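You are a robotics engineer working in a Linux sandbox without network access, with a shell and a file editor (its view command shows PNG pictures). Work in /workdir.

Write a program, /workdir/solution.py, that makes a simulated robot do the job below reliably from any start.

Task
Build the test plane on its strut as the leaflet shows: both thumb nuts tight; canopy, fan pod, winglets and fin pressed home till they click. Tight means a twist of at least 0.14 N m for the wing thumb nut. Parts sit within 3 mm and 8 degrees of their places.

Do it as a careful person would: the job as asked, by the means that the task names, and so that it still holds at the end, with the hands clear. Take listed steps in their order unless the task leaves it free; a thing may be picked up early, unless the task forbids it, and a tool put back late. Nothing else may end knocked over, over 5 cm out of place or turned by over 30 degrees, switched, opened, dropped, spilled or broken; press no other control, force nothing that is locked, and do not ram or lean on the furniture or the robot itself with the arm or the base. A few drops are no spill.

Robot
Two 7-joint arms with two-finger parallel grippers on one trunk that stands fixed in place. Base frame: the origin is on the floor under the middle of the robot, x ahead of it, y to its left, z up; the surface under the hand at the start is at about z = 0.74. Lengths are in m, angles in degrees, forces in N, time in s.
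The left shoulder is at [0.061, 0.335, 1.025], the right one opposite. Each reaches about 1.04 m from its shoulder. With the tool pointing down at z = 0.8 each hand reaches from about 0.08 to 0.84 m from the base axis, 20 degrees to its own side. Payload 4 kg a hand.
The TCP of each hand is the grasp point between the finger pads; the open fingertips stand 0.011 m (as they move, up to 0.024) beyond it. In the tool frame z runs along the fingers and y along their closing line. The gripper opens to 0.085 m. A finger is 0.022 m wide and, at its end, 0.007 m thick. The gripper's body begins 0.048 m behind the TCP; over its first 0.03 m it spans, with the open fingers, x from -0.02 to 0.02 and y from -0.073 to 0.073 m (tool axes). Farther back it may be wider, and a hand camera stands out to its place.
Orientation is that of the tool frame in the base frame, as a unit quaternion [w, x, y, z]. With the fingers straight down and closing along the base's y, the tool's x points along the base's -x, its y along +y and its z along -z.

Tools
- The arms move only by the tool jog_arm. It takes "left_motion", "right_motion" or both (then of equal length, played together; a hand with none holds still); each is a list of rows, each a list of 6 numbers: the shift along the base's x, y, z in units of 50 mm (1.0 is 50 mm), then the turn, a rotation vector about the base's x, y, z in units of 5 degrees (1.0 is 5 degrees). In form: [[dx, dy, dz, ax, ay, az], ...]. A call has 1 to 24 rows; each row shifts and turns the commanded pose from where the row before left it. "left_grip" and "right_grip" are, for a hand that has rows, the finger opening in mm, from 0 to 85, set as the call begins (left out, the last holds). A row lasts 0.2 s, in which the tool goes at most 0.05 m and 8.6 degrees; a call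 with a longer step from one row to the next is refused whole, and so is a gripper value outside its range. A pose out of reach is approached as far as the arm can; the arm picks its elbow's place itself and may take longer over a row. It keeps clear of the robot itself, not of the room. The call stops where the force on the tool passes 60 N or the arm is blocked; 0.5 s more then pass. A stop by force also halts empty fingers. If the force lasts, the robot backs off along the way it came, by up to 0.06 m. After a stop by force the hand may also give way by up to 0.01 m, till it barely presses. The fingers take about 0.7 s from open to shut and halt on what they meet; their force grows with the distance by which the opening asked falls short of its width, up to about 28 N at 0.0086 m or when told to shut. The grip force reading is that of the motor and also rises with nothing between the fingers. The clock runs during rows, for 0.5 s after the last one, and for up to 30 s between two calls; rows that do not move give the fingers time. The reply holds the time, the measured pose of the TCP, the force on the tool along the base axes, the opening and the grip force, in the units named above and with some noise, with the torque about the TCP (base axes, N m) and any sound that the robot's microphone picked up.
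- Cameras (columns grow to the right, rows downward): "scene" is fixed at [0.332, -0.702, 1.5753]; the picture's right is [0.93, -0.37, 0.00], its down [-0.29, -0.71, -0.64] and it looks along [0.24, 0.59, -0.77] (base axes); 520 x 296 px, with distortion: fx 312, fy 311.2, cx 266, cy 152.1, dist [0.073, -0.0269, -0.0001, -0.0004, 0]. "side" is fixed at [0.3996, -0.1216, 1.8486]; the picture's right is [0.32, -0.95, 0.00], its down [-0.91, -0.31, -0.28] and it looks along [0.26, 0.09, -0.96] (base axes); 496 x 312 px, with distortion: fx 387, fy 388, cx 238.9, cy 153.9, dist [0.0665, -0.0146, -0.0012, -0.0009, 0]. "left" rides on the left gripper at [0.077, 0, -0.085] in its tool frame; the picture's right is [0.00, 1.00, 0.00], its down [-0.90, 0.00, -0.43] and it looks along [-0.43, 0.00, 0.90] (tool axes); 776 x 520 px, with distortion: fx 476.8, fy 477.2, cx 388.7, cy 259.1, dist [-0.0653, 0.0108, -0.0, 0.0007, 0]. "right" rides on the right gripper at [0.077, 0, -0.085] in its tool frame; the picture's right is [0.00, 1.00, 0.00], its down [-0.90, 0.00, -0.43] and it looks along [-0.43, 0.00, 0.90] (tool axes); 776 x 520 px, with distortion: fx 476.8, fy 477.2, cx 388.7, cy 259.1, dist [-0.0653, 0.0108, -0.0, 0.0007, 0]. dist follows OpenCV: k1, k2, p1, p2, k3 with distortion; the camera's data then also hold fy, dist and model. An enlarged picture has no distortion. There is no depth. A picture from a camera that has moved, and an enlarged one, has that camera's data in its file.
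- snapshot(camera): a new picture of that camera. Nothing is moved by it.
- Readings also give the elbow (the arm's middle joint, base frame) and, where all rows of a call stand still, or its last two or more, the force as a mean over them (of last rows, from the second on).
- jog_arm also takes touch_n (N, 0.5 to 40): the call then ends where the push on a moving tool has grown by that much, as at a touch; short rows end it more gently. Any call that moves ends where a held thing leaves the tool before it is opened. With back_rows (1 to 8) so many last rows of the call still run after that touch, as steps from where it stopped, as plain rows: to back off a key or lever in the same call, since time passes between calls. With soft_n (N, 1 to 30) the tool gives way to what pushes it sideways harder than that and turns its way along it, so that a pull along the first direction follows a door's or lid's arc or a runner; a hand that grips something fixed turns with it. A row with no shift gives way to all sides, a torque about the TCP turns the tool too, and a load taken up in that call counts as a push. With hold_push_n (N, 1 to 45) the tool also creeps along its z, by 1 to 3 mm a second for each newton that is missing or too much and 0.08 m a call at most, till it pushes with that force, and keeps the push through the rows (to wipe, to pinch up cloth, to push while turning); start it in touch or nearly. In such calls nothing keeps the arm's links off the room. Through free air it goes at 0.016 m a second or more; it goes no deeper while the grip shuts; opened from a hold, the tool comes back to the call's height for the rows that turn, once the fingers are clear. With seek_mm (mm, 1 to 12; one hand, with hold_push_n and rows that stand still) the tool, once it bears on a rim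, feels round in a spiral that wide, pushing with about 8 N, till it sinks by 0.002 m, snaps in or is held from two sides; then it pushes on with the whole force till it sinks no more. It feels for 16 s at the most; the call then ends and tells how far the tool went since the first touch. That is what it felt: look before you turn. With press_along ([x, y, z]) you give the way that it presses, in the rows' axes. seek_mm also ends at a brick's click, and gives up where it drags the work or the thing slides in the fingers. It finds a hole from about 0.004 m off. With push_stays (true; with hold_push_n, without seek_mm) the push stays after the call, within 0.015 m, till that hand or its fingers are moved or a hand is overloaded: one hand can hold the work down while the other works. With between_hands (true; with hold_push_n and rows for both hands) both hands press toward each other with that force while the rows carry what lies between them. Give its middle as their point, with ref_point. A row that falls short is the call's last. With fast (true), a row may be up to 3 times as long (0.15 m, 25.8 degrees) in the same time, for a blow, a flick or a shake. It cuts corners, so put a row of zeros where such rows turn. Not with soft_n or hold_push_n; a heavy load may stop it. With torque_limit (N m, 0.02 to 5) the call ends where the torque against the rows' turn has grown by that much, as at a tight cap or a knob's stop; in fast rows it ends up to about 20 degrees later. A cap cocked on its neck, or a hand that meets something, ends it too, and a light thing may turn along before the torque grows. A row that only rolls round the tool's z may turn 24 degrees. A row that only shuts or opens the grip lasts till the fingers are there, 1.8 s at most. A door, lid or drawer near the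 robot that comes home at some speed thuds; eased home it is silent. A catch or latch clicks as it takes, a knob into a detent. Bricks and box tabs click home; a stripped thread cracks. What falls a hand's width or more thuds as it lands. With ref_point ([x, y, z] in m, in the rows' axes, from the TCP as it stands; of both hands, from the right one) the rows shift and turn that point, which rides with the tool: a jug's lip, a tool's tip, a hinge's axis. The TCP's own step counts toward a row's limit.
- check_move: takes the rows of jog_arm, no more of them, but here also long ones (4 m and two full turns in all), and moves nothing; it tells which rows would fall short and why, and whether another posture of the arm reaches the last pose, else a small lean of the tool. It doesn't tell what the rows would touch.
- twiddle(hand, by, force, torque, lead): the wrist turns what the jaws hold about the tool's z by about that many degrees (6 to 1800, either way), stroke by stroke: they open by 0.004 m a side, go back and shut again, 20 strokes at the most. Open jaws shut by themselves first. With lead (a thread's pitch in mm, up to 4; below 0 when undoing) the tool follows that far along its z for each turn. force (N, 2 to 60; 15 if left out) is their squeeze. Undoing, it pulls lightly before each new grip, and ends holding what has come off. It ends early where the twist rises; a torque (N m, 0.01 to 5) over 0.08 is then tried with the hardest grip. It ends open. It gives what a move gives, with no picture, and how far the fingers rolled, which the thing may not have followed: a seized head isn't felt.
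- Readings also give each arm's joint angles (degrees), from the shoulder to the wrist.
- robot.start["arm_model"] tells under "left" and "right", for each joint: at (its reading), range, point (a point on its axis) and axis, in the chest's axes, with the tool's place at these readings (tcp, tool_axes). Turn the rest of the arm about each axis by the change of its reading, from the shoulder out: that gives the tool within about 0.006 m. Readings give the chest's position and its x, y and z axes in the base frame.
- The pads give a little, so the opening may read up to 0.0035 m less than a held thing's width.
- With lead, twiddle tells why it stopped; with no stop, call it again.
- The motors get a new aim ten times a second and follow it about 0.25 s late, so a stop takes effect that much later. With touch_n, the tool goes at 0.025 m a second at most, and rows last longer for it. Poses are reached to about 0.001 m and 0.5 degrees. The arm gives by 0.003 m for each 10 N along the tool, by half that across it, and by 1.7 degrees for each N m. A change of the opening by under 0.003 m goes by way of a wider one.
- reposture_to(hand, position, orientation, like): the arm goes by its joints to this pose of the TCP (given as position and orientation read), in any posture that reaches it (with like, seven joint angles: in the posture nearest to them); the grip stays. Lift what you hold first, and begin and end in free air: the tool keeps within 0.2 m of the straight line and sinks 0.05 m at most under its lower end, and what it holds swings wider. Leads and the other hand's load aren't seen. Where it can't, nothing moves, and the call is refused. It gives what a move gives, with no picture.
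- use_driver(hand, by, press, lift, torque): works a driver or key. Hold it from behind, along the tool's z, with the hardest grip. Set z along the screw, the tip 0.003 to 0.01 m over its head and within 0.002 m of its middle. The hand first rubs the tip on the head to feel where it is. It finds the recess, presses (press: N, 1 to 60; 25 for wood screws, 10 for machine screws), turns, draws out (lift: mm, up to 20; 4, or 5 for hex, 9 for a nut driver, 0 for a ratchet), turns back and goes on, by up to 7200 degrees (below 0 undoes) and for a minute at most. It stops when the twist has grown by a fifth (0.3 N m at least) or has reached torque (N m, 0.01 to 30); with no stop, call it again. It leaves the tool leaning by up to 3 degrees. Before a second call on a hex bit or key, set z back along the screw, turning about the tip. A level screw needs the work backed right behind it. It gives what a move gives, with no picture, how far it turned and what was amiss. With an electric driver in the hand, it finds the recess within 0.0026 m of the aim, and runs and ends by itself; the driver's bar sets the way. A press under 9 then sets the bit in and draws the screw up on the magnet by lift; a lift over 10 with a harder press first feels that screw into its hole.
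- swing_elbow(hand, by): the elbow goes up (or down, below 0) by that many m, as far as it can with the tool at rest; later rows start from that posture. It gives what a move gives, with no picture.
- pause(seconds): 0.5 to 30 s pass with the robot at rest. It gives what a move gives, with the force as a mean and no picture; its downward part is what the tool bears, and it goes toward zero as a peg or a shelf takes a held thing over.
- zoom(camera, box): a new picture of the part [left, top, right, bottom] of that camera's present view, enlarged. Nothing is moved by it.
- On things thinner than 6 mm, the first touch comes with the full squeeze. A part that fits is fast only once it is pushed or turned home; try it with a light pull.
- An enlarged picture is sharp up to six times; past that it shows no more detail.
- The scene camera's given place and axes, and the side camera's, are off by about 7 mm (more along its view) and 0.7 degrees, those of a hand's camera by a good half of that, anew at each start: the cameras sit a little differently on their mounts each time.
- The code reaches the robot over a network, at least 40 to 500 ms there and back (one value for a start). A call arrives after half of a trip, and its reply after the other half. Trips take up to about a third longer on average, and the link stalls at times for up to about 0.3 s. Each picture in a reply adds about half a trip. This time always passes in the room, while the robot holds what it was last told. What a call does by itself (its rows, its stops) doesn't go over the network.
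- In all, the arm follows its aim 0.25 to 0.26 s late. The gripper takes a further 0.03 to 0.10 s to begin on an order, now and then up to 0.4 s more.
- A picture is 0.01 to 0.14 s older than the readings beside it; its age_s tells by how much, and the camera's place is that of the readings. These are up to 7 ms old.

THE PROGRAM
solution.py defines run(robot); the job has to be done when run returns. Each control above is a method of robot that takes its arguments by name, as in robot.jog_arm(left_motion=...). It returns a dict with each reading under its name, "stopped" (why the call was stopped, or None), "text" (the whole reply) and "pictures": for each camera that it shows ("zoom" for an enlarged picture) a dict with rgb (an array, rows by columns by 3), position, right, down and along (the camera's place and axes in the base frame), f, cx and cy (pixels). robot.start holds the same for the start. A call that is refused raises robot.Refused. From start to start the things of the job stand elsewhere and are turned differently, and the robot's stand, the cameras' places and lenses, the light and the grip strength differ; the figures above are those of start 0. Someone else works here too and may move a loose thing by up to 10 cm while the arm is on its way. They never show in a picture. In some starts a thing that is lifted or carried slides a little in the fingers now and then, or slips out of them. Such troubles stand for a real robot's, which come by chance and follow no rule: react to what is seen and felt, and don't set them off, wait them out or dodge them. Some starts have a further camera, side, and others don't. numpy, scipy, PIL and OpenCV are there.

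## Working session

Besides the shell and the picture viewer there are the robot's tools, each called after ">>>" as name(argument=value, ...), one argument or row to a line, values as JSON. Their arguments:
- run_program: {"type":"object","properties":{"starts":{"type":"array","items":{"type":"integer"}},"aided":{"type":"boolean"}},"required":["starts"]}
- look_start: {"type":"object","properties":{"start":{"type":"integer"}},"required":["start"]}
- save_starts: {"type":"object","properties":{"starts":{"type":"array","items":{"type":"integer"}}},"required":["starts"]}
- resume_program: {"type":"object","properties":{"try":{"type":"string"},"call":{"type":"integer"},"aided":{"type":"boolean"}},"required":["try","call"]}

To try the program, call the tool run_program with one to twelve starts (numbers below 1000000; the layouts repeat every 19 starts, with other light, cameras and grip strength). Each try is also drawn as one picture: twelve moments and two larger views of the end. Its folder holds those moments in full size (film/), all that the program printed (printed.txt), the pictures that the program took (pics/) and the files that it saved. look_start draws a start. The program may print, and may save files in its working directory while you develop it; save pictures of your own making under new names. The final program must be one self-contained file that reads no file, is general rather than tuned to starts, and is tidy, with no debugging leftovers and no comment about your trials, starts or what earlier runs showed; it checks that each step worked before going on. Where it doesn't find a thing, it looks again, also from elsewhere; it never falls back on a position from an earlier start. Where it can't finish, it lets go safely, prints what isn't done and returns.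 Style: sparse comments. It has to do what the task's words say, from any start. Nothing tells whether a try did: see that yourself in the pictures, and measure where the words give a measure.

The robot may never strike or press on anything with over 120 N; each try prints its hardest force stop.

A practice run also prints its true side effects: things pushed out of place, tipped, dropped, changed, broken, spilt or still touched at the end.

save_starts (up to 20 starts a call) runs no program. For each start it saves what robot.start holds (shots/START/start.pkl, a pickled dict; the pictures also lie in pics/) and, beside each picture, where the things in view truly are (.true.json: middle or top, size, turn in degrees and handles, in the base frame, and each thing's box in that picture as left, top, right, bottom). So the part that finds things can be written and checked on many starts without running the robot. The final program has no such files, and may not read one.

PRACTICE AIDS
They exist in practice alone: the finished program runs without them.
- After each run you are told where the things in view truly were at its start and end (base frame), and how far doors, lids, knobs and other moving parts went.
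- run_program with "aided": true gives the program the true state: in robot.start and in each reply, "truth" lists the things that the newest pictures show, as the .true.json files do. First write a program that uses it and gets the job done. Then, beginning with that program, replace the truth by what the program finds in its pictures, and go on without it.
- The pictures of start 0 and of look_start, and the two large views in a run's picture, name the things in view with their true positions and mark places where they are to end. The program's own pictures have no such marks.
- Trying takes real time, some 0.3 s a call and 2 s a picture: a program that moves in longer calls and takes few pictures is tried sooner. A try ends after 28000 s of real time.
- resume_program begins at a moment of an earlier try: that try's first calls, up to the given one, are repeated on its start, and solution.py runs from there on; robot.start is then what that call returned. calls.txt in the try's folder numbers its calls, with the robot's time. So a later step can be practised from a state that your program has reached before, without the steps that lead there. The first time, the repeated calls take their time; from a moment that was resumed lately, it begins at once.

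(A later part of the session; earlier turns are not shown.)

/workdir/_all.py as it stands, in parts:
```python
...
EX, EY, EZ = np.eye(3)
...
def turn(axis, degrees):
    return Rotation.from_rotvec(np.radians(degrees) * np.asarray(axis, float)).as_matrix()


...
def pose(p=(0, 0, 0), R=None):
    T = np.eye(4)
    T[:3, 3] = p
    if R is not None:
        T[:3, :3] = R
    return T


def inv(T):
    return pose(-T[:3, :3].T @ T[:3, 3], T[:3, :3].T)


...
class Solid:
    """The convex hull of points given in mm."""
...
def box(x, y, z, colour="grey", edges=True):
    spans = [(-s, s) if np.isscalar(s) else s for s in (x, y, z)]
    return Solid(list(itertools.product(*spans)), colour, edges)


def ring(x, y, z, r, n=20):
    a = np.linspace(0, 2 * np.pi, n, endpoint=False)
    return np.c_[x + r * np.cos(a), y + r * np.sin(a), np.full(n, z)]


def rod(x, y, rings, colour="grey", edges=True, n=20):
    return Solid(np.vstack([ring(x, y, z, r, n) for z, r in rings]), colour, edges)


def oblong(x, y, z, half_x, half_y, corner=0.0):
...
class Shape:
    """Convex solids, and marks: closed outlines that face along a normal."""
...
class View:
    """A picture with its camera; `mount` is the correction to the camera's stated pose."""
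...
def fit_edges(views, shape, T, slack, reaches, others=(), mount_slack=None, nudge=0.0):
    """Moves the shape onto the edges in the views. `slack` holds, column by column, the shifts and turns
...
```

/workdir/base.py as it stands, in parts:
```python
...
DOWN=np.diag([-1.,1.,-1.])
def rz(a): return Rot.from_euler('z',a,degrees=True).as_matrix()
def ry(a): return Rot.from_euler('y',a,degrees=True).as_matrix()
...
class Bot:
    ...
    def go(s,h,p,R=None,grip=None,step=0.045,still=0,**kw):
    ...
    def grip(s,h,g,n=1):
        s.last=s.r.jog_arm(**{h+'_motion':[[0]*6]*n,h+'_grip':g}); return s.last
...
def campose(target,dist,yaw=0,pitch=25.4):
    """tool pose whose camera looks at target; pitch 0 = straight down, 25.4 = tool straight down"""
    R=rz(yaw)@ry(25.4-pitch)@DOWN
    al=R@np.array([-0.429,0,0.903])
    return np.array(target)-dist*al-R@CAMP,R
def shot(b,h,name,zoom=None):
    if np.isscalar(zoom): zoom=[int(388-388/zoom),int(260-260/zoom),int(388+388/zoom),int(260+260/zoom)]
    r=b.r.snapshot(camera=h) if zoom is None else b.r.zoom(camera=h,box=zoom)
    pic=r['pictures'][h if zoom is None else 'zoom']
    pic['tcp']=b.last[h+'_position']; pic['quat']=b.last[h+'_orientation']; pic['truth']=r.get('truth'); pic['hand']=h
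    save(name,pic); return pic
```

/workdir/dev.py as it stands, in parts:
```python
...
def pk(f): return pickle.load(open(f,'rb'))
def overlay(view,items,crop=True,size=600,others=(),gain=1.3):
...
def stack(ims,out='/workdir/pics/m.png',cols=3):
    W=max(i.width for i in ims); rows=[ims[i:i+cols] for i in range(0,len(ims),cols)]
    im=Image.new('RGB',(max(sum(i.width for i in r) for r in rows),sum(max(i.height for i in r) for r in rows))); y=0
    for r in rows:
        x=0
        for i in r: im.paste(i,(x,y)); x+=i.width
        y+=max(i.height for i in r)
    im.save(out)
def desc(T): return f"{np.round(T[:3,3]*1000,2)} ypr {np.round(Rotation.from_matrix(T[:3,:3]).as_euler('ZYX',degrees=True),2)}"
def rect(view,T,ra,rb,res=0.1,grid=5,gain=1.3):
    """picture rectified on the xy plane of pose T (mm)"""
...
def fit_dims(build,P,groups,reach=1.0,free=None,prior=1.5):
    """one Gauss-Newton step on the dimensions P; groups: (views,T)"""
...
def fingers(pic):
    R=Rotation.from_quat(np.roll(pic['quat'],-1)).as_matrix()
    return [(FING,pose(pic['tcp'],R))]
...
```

View /workdir/pics/m.png

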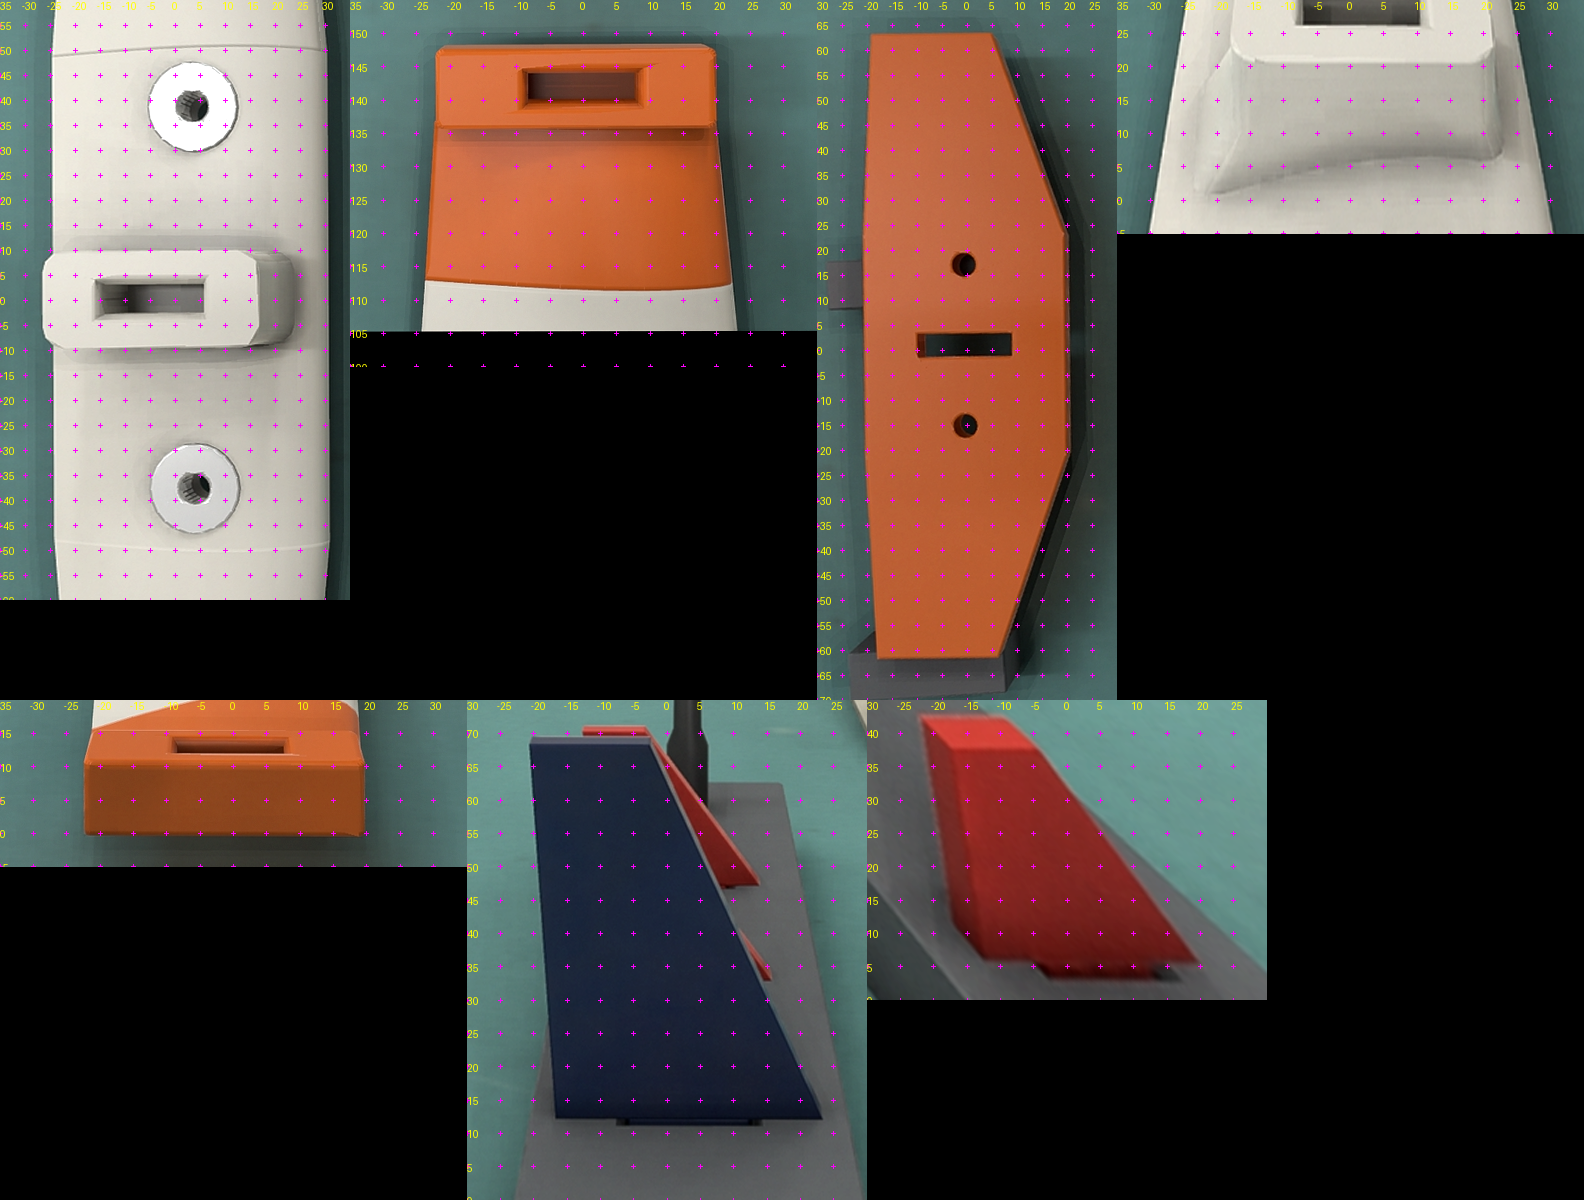

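```bash
cd /workdir; cat > f3.py <<'E'
from dev import *
import inspect
P,TM=pk('f2.pkl'); ml,mr=TM[2][1],TM[3][1]
def V(n): p=pk(f'runs/008_start7/{n}.pkl'); return View(p,ml if p['hand']=='left' else mr,fingers(p))
def plate(outline,half,colour): return Solid([(x,s*half,z) for x,z in outline for s in (1,-1)],colour)
def foil(y,le,te,t):
    return [(le+(te-le)*u,y,t*v) for u,v in ((0,.3),(.03,0),(1,0),(1,.08),(.7,.6),(.45,.93),(.3,1),(.15,.88),(.05,.62))]
def wing(le=25,te=-33,lt=16,tt=-26,t=8,t2=6,y0=50,y1=136,y2=147,bx0=-26,bx1=16,bz=11,sx=-4,sy=141.7,sl=8.5,sw=2.3,px=-2.5,pl=20,pw=9,pz=23,qx=-2.5,ql=9.8,qw=3.3,hy=38,wz=9,wr=9,hr=3,oy=112):
    S=[Solid(foil(y0,le,te,t)+foil(-y0,le,te,t)+foil(y1,lt,tt,t2)+foil(-y1,lt,tt,t2))]
    M=[(oblong(qx,0,pz,ql,qw),EZ)]
    S.append(Solid(np.r_[oblong(px,0,pz,pl,pw,3),oblong(px,0,2,pl+1,pw+.5,3)]))
    for s in (1,-1):
        S+=[box((bx0,bx1),sorted((s*y1,s*y2)),(0,bz))]
        M+=[(oblong(sx,s*sy,bz,sl,sw),EZ),(ring(0,s*hy,wz,wr),EZ),(ring(0,s*hy,wz,hr,12),EZ)]
    return Shape(S,M)
def tailplane(le=19.5,te=-20.5,lt=6,tt=-18.5,y0=22,y1=62,t=4.5,sx=0,sl=9.6,sw=2.3,hy=16,hr=2.4):
    o=[(le,y0),(lt,y1),(tt,y1),(te,y0)]
    return Shape([Solid([(x,s*y,z) for x,y in o for s in (1,-1) for z in (0,t)])],[(oblong(sx,0,t,sl,sw),EZ),(ring(0,hy,t,hr,12),EZ),(ring(0,-hy,t,hr,12),EZ)])
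def block(l,w,h,r):
    def b(l=l,w=w,h=h): return Shape([Solid(np.r_[oblong(0,0,0,l,w,r),oblong(0,0,h,l,w,r)])])
    return b
def servo(l=11.5,w=6,h=22,tl=16,t0=15,t1=17.5,hx=5.6,hr=5.5,g=5.7,gz=26,h0=28,h1=30):
    return Shape([box(l,w,(0,h)),box(tl,w-.01,(t0,t1)),rod(hx,0,[(h,g),(gz,g)]),rod(hx,0,[(h0,hr),(h1,hr)])])
def axial(x0,x1,z,r,colour='grey'): return Solid([(x,a,z+b) for a,b,_ in ring(0,0,0,r,24) for x in (x0,x1)],colour)
def pod(x0=-20,x1=13,x2=20,z=31,r=14.5,r2=15,fl=14,fx=0,fw=4,f0=9,tl=9,tw=3):
    return Shape([axial(x0,x1,z,r),axial(x1,x2,z,r2),box((fx-fl,fx+fl),fw,(f0,z-r+1)),box(tl,tw,(0,f0))])
def nut(r=9.7,h=12,z=3,hr=7,br=2.8): return Shape([rod(0,0,[(z,r),(h,r)],n=24),rod(0,0,[(0,hr),(z,hr)])],[(ring(0,0,h,br,12),EZ)])
def canopy(l=50.5,w=19.5,z1=12,f1=0.5,z2=19,f2=5,b2=1.5,w2=17.5,z3=23.5,f3=15,b3=6,w3=12,c=5):
    return Shape([Solid(np.r_[oblong(0,0,0,l,w,c),oblong(-f1/2,0,z1,l-f1/2,w,c),oblong((b2-f2)/2,0,z2,l-(f2+b2)/2,w2,c),oblong((b3-f3)/2,0,z3,l-(f3+b3)/2,w3,c)])])
def fin(x0=-20.5,x1=19.5,x2=-6,x3=-24,z0=12.5,z1=68.5,t=2): return Shape([plate([(x0,z0),(x1,z0),(x2,z1),(x3,z1)],t,'n')])
def winglet(x0=-16,x1=16,x2=-8,x3=-21,z0=6.5,z1=38.5,t=2): return Shape([plate([(x0,z0),(x1,z0),(x2,z1),(x3,z1)],t,'n')])
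def aerial(r=4.5,z0=9,z1=28,z2=32,r2=3,z3=56,r3=2.5): return Shape([rod(0,0,[(z0,r),(z1,r),(z2,r2)]),rod(0,0,[(z2,r2),(z3,r3)])])
def rack(x=18,y0=-150,y1=75,h=17,s=45,sl=9.6,sw=3.3): return Shape([box(x,(y0,y1),(0,h))],[(oblong(0,s,h,sl,sw),EZ)])
rk=[f'rack{i}' for i in range(5)]
jobs=dict(wing=(wing,[f'wing{i}' for i in (0,1,2,3,4,5,6,7,10)],[0.675,0.159,0.754],90),tailplane=(tailplane,['wing0','wing8','wing9'],[0.649,0.258,0.754],87),
 weight=(block(7,11,22,0.3),['weight0','weight1'],[0.724,-0.563,.74],15),battery=(block(22,11.5,30,1.5),['battery0','battery1','battery3'],[0.599,-0.507,.74],41),receiver=(block(7,12,30,1.2),['receiver0','receiver2','receiver3'],[0.527,-0.279,.74],83),
 servo=(servo,['servo1','servo2','servo3'],[0.706,-0.303,.74],264),pod=(pod,[f'pod{i}' for i in range(4)],[0.513,-0.529,.74],78),nut=(nut,[f'nut{i}' for i in range(4)],[0.561,-0.091,.74],0),
 canopy=(canopy,['canopy0','canopy2','canopy3'],[0.415,-0.043,.74],317),fin=(fin,['rack0','rack2','rack3','rack4'],[0.635,-0.384,.745],90),winglet=(winglet,['rack2','rack3','rack4'],[0.723,-0.385,.751],90),aerial=(aerial,['rack1','rack2','rack3','rack4'],[0.765,-0.385,.748],90),rack=(rack,['rack2','rack3','rack4','cr1'],[0.635,-0.385,.74],90))
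if __name__=='__main__':
  ims=[]
  for name in sys.argv[1:]:
    build,vs,p,yaw=jobs[name]; vs=[V(n) for n in vs]
    P={k:v.default for k,v in inspect.signature(build).parameters.items()}
    T=pose(p,turn(EZ,yaw))
    for reach in (3,2,1.5,1,1,.7,.7):
        for v in vs: v.nudge=np.zeros(3)
        f=fit_edges(vs,build(**P),T,np.array([1e-3,1e-3,3e-4,1e-4,1e-4,.02]),[reach,reach],nudge=2e-4); T=f.T
        P=fit_dims(build,P,[(vs,T,np.array([1e-3,1e-3,1e-6,1e-6,1e-6,1e-2]))],reach,prior=0.7)
    print(name,desc(T),round(f.score,2),P)
    ims+=[overlay(v,[(build(**P),T)],size=400) for v in (vs[1:4] if name=='wing' else vs[:3])]
  stack(ims,cols=6)
E
time python3 f3.py wing tailplane weight battery receiver servo pod nut canopy fin winglet aerial rack
```

```text
wing [674.46 159.08 754.2 ] ypr [ 9.029e+01 -0.000e+00  1.000e-02] 0.85 {'le': 25.1, 'te': -33.19, 'lt': 17.33, 'tt': -26.91, 't': 7.9, 't2': 7.32, 'y0': 49.97, 'y1': 135.19, 'y2': 147.25, 'bx0': -25.88, 'bx1': 15.98, 'bz': 10.68, 'sx': -4.08, 'sy': 141.19, 'sl': 8.95, 'sw': 2.65, 'px': -2.22, 'pl': 19.96, 'pw': 8.93, 'pz': 22.61, 'qx': -2.12, 'ql': 9.96, 'qw': 2.73, 'hy': 38.02, 'wz': 9.24, 'wr': 8.72, 'hr': 3.0, 'oy': 112.0}
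tailplane [647.96 257.82 754.45] ypr [87.6  0.  -0. ] 0.97 {'le': 20.31, 'te': -20.2, 'lt': 6.17, 'tt': -18.16, 'y0': 22.14, 'y1': 62.41, 't': 4.52, 'sx': 0.0, 'sl': 9.31, 'sw': 2.18, 'hy': 16.08, 'hr': 2.31}
weight [ 723.97 -562.01  739.84] ypr [15.81 -0.    0.  ] 0.95 {'l': 6.96, 'w': 11.01, 'h': 21.99}
battery [ 598.8  -506.41  740.22] ypr [40.92 -0.    0.  ] 0.94 {'l': 21.93, 'w': 11.47, 'h': 29.2}
receiver [ 526.34 -278.28  740.26] ypr [83.7 -0.   0. ] 0.95 {'l': 6.94, 'w': 11.97, 'h': 29.45}
servo [ 705.33 -302.41  740.22] ypr [-95.25   0.     0.  ] 0.86 {'l': 11.43, 'w': 5.92, 'h': 22.39, 'tl': 15.96, 't0': 14.94, 't1': 17.11, 'hx': 5.51, 'hr': 5.73, 'g': 5.78, 'gz': 27.98, 'h0': 27.92, 'h1': 29.53}
pod [ 512.54 -528.53  740.36] ypr [78.41 -0.    0.  ] 0.95 {'x0': -20.03, 'x1': 13.96, 'x2': 21.09, 'z': 30.69, 'r': 15.0, 'r2': 15.4, 'fl': 13.69, 'fx': 0.01, 'fw': 5.79, 'f0': 10.26, 'tl': 8.94, 'tw': 2.36}
nut [560.26 -90.   739.93] ypr [-0.22 -0.    0.  ] 0.94 {'r': 9.85, 'h': 11.59, 'z': 3.52, 'hr': 6.23, 'br': 2.91}
canopy [415.04 -42.04 739.79] ypr [-42.93  -0.     0.  ] 0.89 {'l': 50.26, 'w': 19.11, 'z1': 12.73, 'f1': 1.55, 'z2': 17.24, 'f2': 5.21, 'b2': 1.62, 'w2': 17.45, 'z3': 21.42, 'f3': 15.0, 'b3': 7.08, 'w3': 13.04, 'c': 5.38}
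fin [ 634.46 -383.64  744.89] ypr [90.21 -0.   -0.  ] 0.92 {'x0': -20.26, 'x1': 19.72, 'x2': -6.25, 'x3': -24.2, 'z0': 12.43, 'z1': 68.52, 't': 1.95}
winglet [ 722.85 -384.72  750.88] ypr [90.56 -0.    0.  ] 0.84 {'x0': -15.91, 'x1': 15.94, 'x2': -7.8, 'x3': -21.15, 'z0': 6.31, 'z1': 38.1, 't': 1.94}
aerial [ 764.74 -383.68  747.38] ypr [90.2 -0.  -0. ] 0.78 {'r': 4.87, 'z0': 10.2, 'z1': 24.97, 'z2': 29.87, 'r2': 3.35, 'z3': 54.23, 'r3': 2.85}
rack [ 636.71 -384.65  740.08] ypr [90.27  0.   -0.  ] 0.22 {'x': 17.7, 'y0': -150.29, 'y1': 74.69, 'h': 16.5, 's': 45.55, 'sl': 9.73, 'sw': 3.85}
real	0m22.954s
user	0m24.611s
sys	0m0.472s
```

View /workdir/pics/m.png

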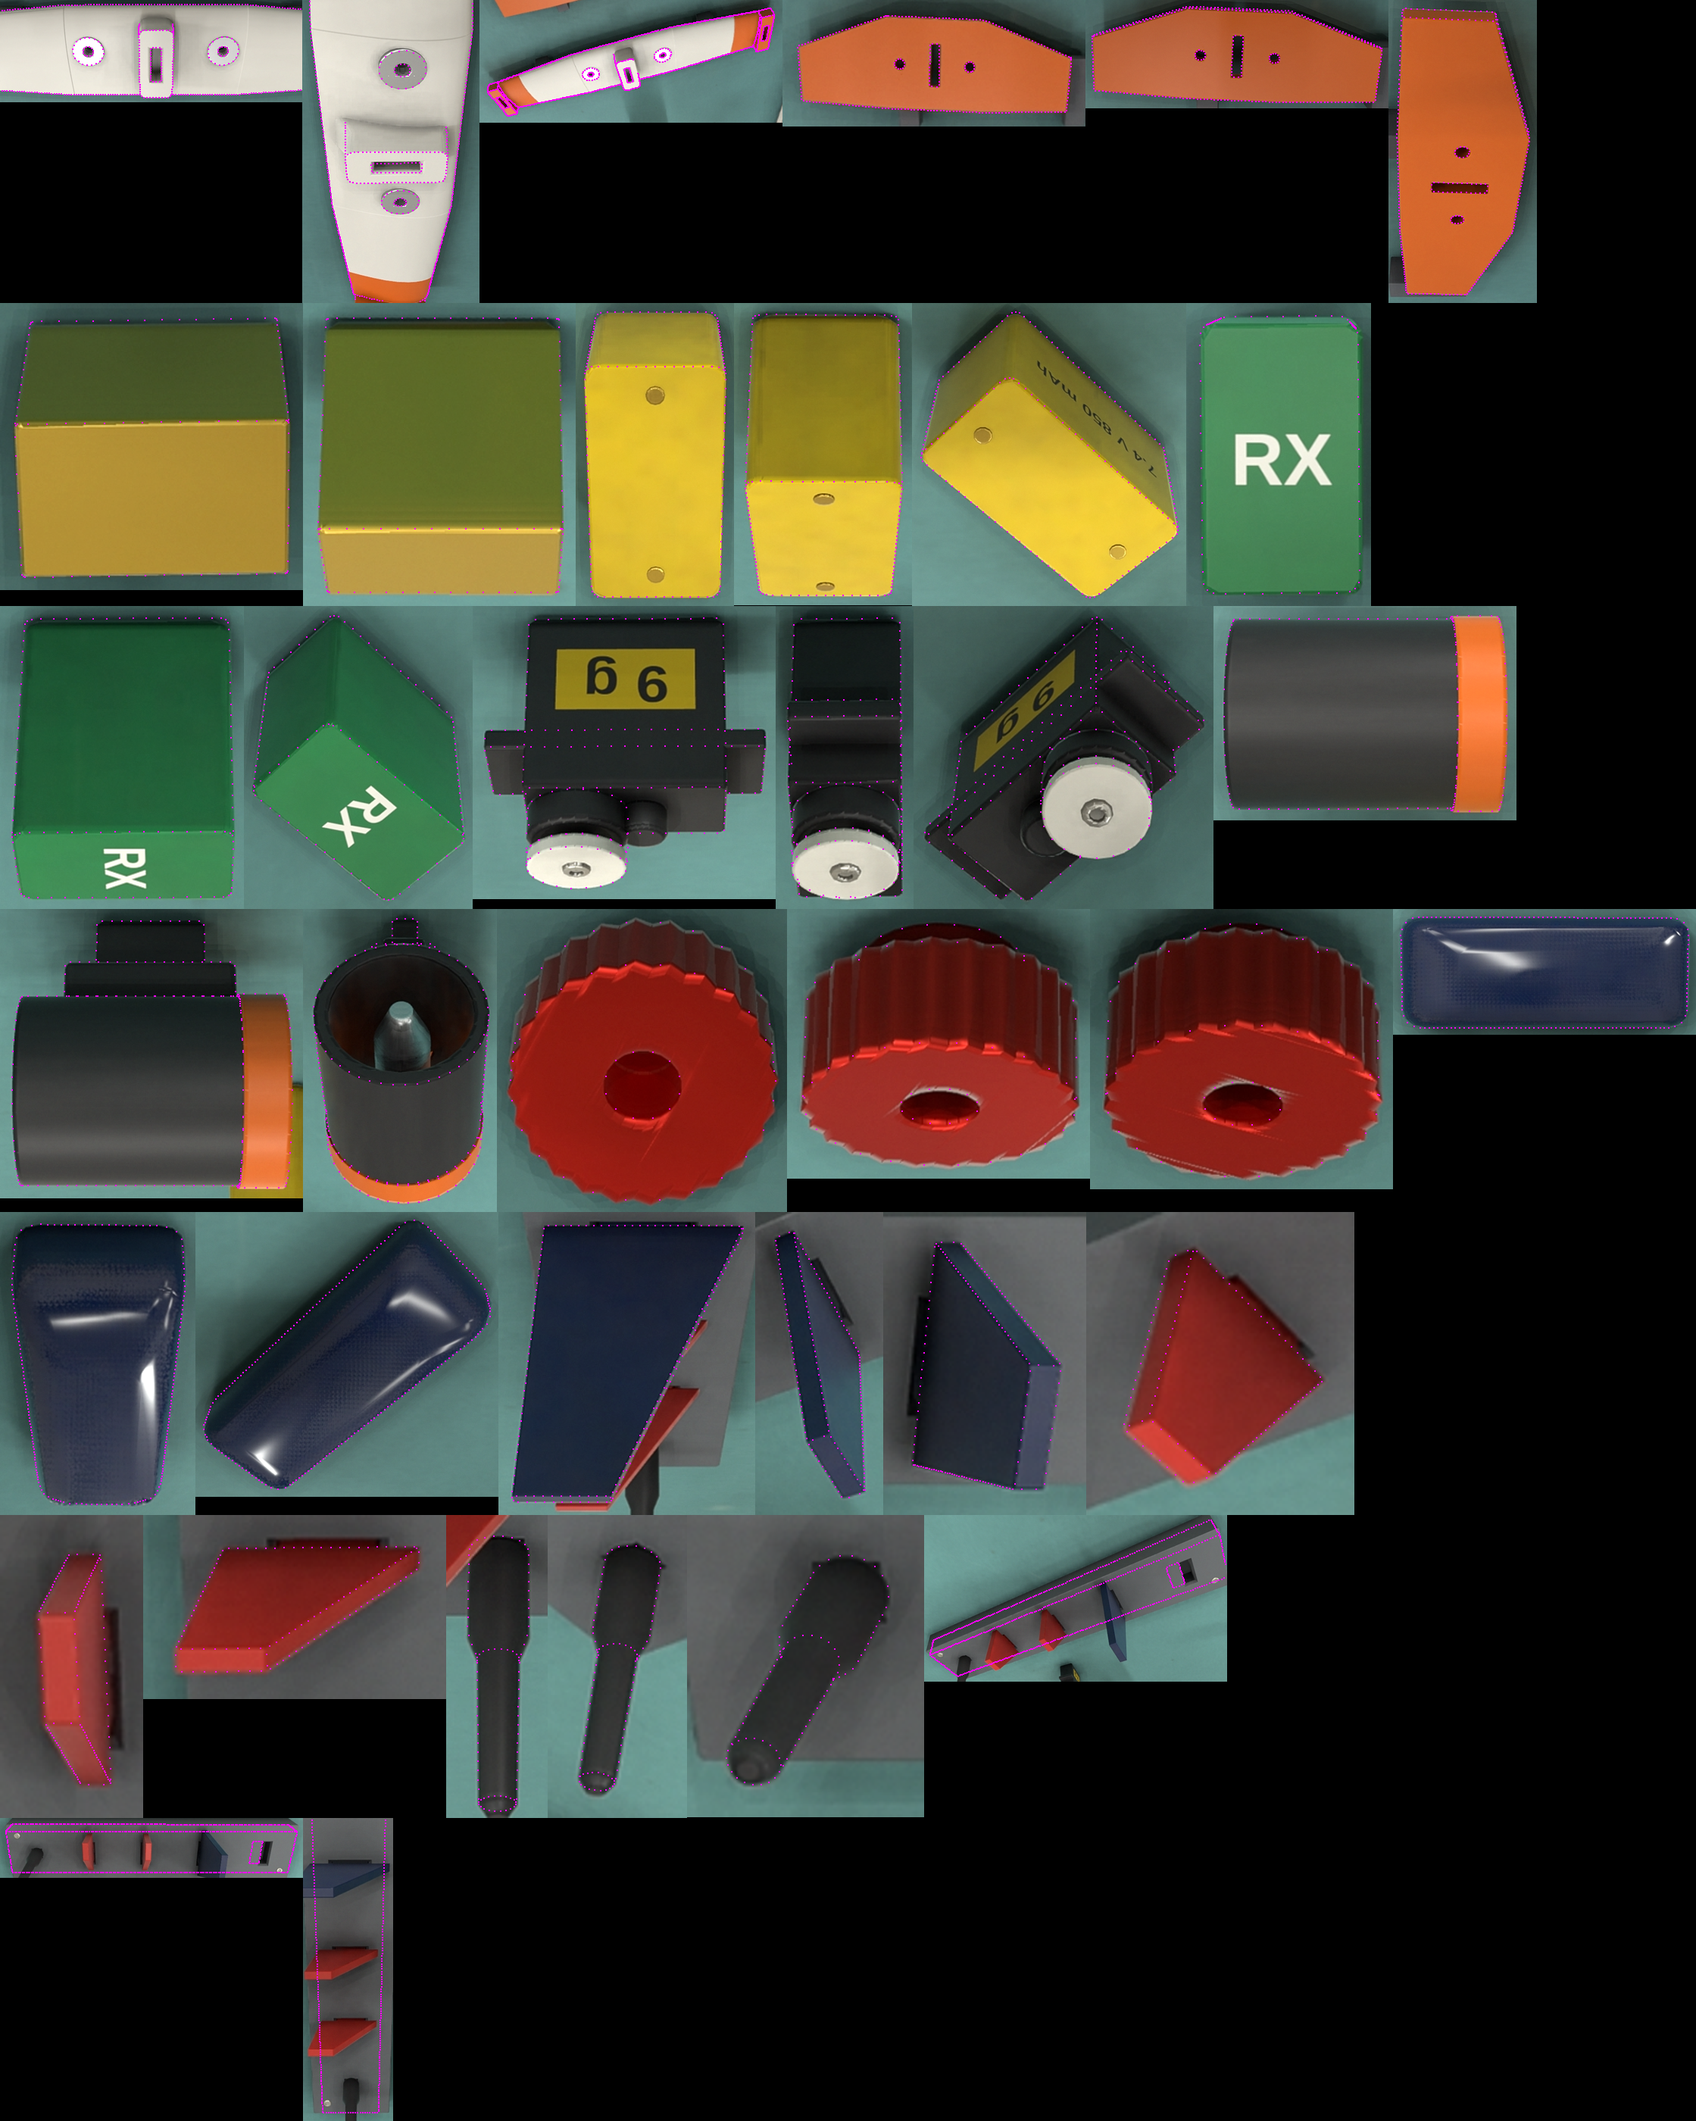

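```bash
cd /workdir; cat > explore1.py <<'E'
def run(robot):
    b=Bot(robot)
    b.go('left',[0.35,0.35,1.1])
    b.go('right',[0.55,-0.15,0.95],rz(90)@DOWN)
    def cam():
        p=robot.zoom(camera='right',box=[380,250,400,270])['pictures']['zoom']; return np.array(p['position']),np.array(p['along']),np.array(p['right'])
    c0,a0,r0=cam(); t0=b.P('right'); cmd=np.zeros(3)
    for d in [[0,0,0]]*2+[[0.3,0,0]]*4+[[0,0,-1]]*3+[[0,0,-5]]*3+[[0,0,10]]*2+[[0,-0.5,0]]*2:
        cmd+=d
        b.last=robot.jog_arm(right_motion=[list(np.array(d)/50)+[0,0,0]])
        c,a,r=cam(); print(d,'cam',np.round((c-c0)*1000-cmd,1),'tcp',np.round((b.P('right')-t0)*1000-cmd,1),np.round(np.degrees(np.cross(a0,a)),2),np.round(np.degrees(np.cross(r0,r)),2))
    b.go('right',[0.50,-0.1,0.95],rz(90)@DOWN)
    R=rz(-90)@ry(25.4-80)@DOWN
    p,R=campose([0.5,-0.1,1.0],0.33,-90,75)
    b.reach('left',p,R)
    shot(b,'right','own')
    for g in (85,45,20,0):
        b.grip('right',g); shot(b,'left',f'front{g}')
    b.go('right',[0.50,-0.1,0.95],DOWN,grip=45); shot(b,'left','side'); shot(b,'right','own2')
E
cat base.py explore1.py > solution.py
```

```text
(no output)
```

>>> run_program(
  starts=[7],
)

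```text
start 7: the program ran to its end; ended at 47 s after 50 calls; force stops 0; side effects: none; picture: runs/009_start7/film.png
truly, at the start (base frame, m): nose weight middle [0.724, -0.563, 0.751], turned 15.0 degrees; flight battery middle [0.599, -0.507, 0.755], turned 41.0 degrees; receiver middle [0.527, -0.279, 0.755], turned 83.0 degrees; tail servo middle [0.713, -0.211, 0.755], turned -1.0 degrees; tail servo middle [0.706, -0.303, 0.755], turned 84.0 degrees; main wing middle [0.675, 0.155, 0.766], turned -90.0 degrees; tailplane middle [0.649, 0.258, 0.756], turned -93.0 degrees; aerial middle [0.765, -0.385, 0.776], turned -90.0 degrees; canopy middle [0.415, -0.043, 0.752], turned 137.0 degrees; fan pod middle [0.513, -0.529, 0.763], turned -102.0 degrees; tail fin middle [0.635, -0.387, 0.779], turned -90.0 degrees; wing thumb nut middle [0.561, -0.091, 0.746], turned -27.0 degrees; wing thumb nut middle [0.77, -0.17, 0.746], turned 55.0 degrees; winglet middle [0.68, -0.388, 0.77], turned -90.0 degrees; winglet middle [0.723, -0.388, 0.77], turned -90.0 degrees
truly, at the end (base frame, m): nose weight middle [0.724, -0.563, 0.751], turned 15.0 degrees; flight battery middle [0.599, -0.507, 0.755], turned 41.0 degrees; receiver middle [0.527, -0.279, 0.755], turned 83.0 degrees; tail servo middle [0.713, -0.211, 0.755], turned -1.0 degrees; tail servo middle [0.706, -0.303, 0.755], turned 84.0 degrees; main wing middle [0.675, 0.155, 0.766], turned -90.0 degrees; tailplane middle [0.649, 0.258, 0.756], turned -93.0 degrees; aerial middle [0.765, -0.385, 0.776], turned -90.0 degrees; canopy middle [0.415, -0.043, 0.752], turned 137.0 degrees; fan pod middle [0.513, -0.529, 0.763], turned -102.0 degrees; tail fin middle [0.635,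 -0.387, 0.779], turned -90.0 degrees; wing thumb nut middle [0.561, -0.091, 0.746], turned -27.0 degrees; wing thumb nut middle [0.77, -0.17, 0.746], turned 55.0 degrees; winglet middle [0.68, -0.388, 0.77], turned -90.0 degrees; winglet middle [0.723, -0.388, 0.77], turned -90.0 degrees
[0, 0, 0] cam [-0.2 -0.2  0.4] tcp [-0.1 -0.4  0.5] [-0.05 -0.05 -0.03] [-0.02 -0.05 -0.06]
[0, 0, 0] cam [-0.2 -0.2  0.3] tcp [-0.1 -0.4  0.5] [-0.04 -0.04 -0.03] [-0.01 -0.04 -0.06]
[0.3, 0, 0] cam [1.  0.4 0.3] tcp [1.  0.2 0.1] [-0.09 -0.02 -0.03] [-0.01 -0.03 -0.07]
[0.3, 0, 0] cam [ 0.4  0.4 -0.6] tcp [ 0.8  0.2 -0.6] [-0.08 -0.03 -0.03] [-0.02 -0.04 -0.04]
[0.3, 0, 0] cam [ 0.1  0.4 -0.6] tcp [ 0.5  0.2 -0.6] [-0.07 -0.03 -0.02] [-0.01 -0.04 -0.04]
[0.3, 0, 0] cam [-0.2  0.4 -0.5] tcp [ 0.2  0.2 -0.5] [-0.07 -0.03 -0.03] [-0.02 -0.04 -0.04]
[0, 0, -1] cam [-0.5 -0.7 -0.7] tcp [-0.3 -0.7 -0.7] [-0.05 -0.03 -0.02] [-0.02 -0.04 -0.04]
[0, 0, -1] cam [ 0.5 -1.1 -0.9] tcp [ 0.5 -1.3 -0.9] [-0.07 -0.03 -0.03] [-0.01 -0.04 -0.07]
[0, 0, -1] cam [0.  0.5 0.5] tcp [-0.1  0.2  0.3] [-0.08 -0.02 -0.02] [-0.02 -0.04 -0.02]
[0, 0, -5] cam [-0.2 -0.4 -0.1] tcp [-0.5 -0.5 -0.1] [-0.07 -0.02 -0.02] [-0.01 -0.03 -0.04]
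[0, 0, -5] cam [ 0.5 -0.5 -0.3] tcp [ 0.8 -0.3 -0. ] [-0.09 -0.05 -0.04] [-0.02 -0.06 -0.07]
[0, 0, -5] cam [ 0.7 -0.4 -0.6] tcp [ 0.5 -0.4 -0.6] [-0.07 -0.04 -0.03] [-0.01 -0.03 -0.07]
[0, 0, 10] cam [ 0.8 -0.4 -0.4] tcp [ 0.7 -0.5 -0. ] [-0.03 -0.04 -0.02] [-0.01 -0.04 -0.04]
[0, 0, 10] cam [-0.4 -0.3 -0.9] tcp [-0.2 -0.3 -1.1] [-0.05 -0.03 -0.02] [-0.01 -0.03 -0.05]
[0, -0.5, 0] cam [ 0.  -1.  -0.2] tcp [ 0.1 -1.1  0.1] [-0.09 -0.03 -0.03] [-0.01 -0.04 -0.06]
[0, -0.5, 0] cam [ 0.  -0.4 -0.2] tcp [ 0.1 -0.5  0.1] [-0.09 -0.03 -0.03] [-0.02 -0.04 -0.05]
```

```bash
cd /workdir; cat > f4.py <<'E'
from dev import *
P,TM=pk('f2.pkl'); ml,mr=TM[2][1],TM[3][1]
NOM=pose([0.0768,0,-0.0843],turn(EY,-25.42)@turn(EZ,90))
def V(n): p=pk(f'runs/009_start7/{n}.pkl'); return View(p,ml if p['hand']=='left' else mr)
T1=V('own').stated@inv(NOM); T2=V('own2').stated@inv(NOM); print(desc(T1),desc(T2))
F=pose([0,0,0],np.array([EY,-EZ,-EX]).T); S=pose([0,0,0],np.array([EX,-EZ,EY]).T)
stack([rect(V(f'front{g}'),T1@pose([-0.013,0,0])@F,(-85,85),(-30,150),0.4,10,2.2) for g in (85,45,0)]+[rect(V('side'),T2@S,(-60,130),(-30,190),0.4,10,2)],cols=4)
E
python3 f4.py
```

```text
[ 523.03 -191.73  992.85] ypr [-1.1212e+02 -3.0000e-02 -1.7975e+02] [500.13 -99.22 949.58] ypr [-179.69    0.43 -179.84]
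```

View /workdir/pics/m.png

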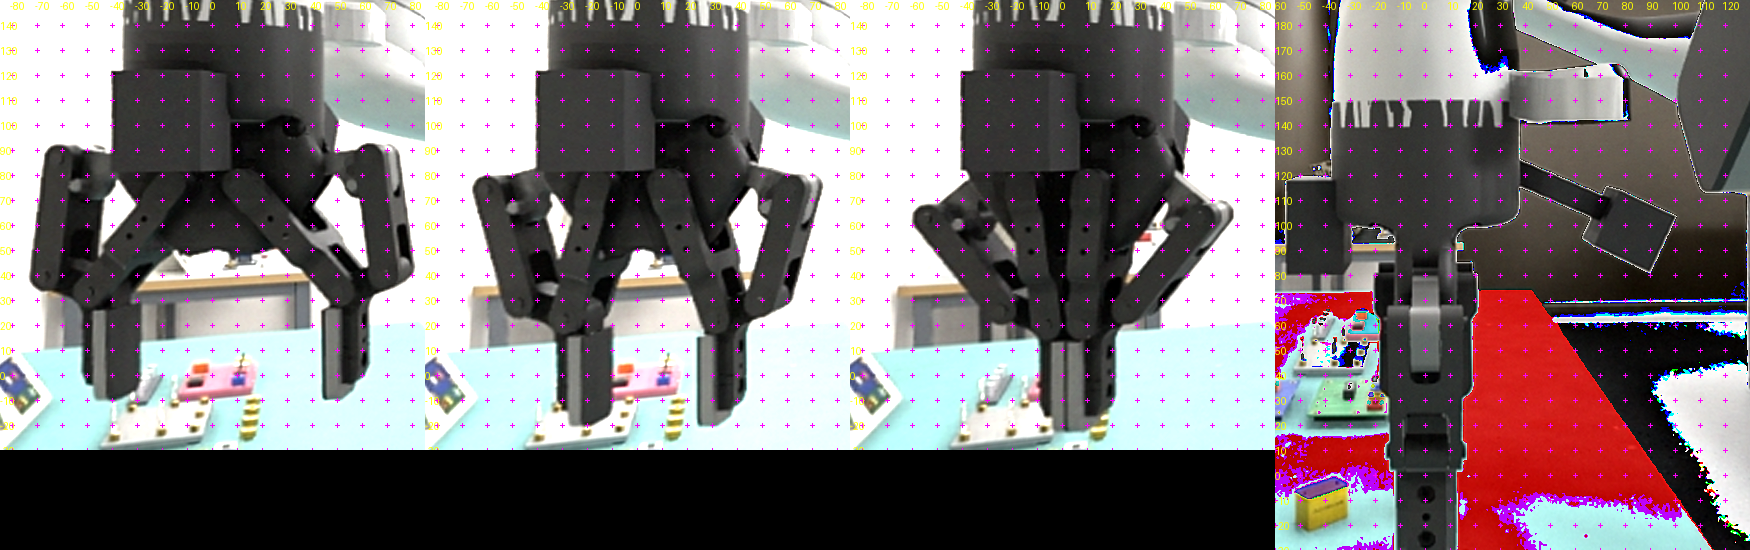

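```bash
cd /workdir; cat > f5.py <<'E'
from f3 import *
NOM=pose([0.0768,0,-0.0843],turn(EY,-25.42)@turn(EZ,90))
def pads(w=42.5,t=7.,x=11.,z=11.,L=37.): return Shape([box(x,(w,w+t),(z-L,z)),box(x,(-w-t,-w),(z-L,z))])
ims=[]
for g,w in ((85,85.5),(60,60.3),(40,40.6),(20,20.2),(10,9.8),(0,0.3)):
    v=View(pk(f'runs/007_start0/g{g}.pkl'),TM[1][1].copy()); T=v.stated@inv(NOM); T0=T
    P=dict(w=w/2,t=6.5,x=11.,z=10+np.sqrt(57.15**2-(w/2-4.9)**2)-43,L=37.)
    for reach in (2,1.5,1,1):
        T=fit_edges([v],pads(**P),T,(T0[:3,:3]@np.eye(3)[:,1:2]*1e-3).tolist() and np.vstack([np.c_[T0[:3,1]*1e-3,np.zeros(3)],np.c_[np.zeros(3),T0[:3,2]*.01]]),[reach]).T
        P=fit_dims(pads,P,[([v],T,np.full(6,1e-6))],reach,free=('w','t','z','L'))
    print(g,P,desc(inv(T0)@T))
    if g in(85,40,0): ims.append(overlay(v,[(pads(**P),T)],size=500 if g else 250,gain=2.))
ims.append(rect(V('rack3'),pose([0.635,-0.384,0.757],turn(EZ,0)),(-90,160),(-30,30),0.25,10))
p=pk('runs/005_start0/f_side.pkl'); v=View(p,TM[0][1])
ims.append(rect(v,TM[0][0]@pose([0,0,0],np.array([EX,EZ,-EY]).T),(-215,185),(-90,30),0.35,10))
stack(ims,cols=3)
E
python3 f5.py
```

```text
85 {'w': 43.05, 't': 6.65, 'x': 11.0, 'z': 11.83, 'L': 37.54} [-0.   -0.02  0.  ] ypr [-0.09  0.    0.  ]
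60 {'w': 30.42, 't': 6.7, 'x': 11.0, 'z': 19.72, 'L': 37.44} [ 0.   -0.02 -0.  ] ypr [-0.08  0.   -0.  ]
40 {'w': 20.34, 't': 6.7, 'x': 11.0, 'z': 23.27, 'L': 37.36} [-0.   -0.03  0.  ] ypr [-0.12  0.    0.  ]
20 {'w': 10.22, 't': 6.72, 'x': 11.0, 'z': 21.72, 'L': 34.2} [-0.   -0.03 -0.  ] ypr [-0.1  0.   0. ]
10 {'w': 5.19, 't': 6.7, 'x': 11.0, 'z': 21.92, 'L': 34.21} [-0.   -0.05  0.  ] ypr [-0.11  0.    0.  ]
0 {'w': 0.13, 't': 6.42, 'x': 11.0, 'z': 21.46, 'L': 34.17} [0.   0.79 0.  ] ypr [-0.54  0.    0.  ]
```

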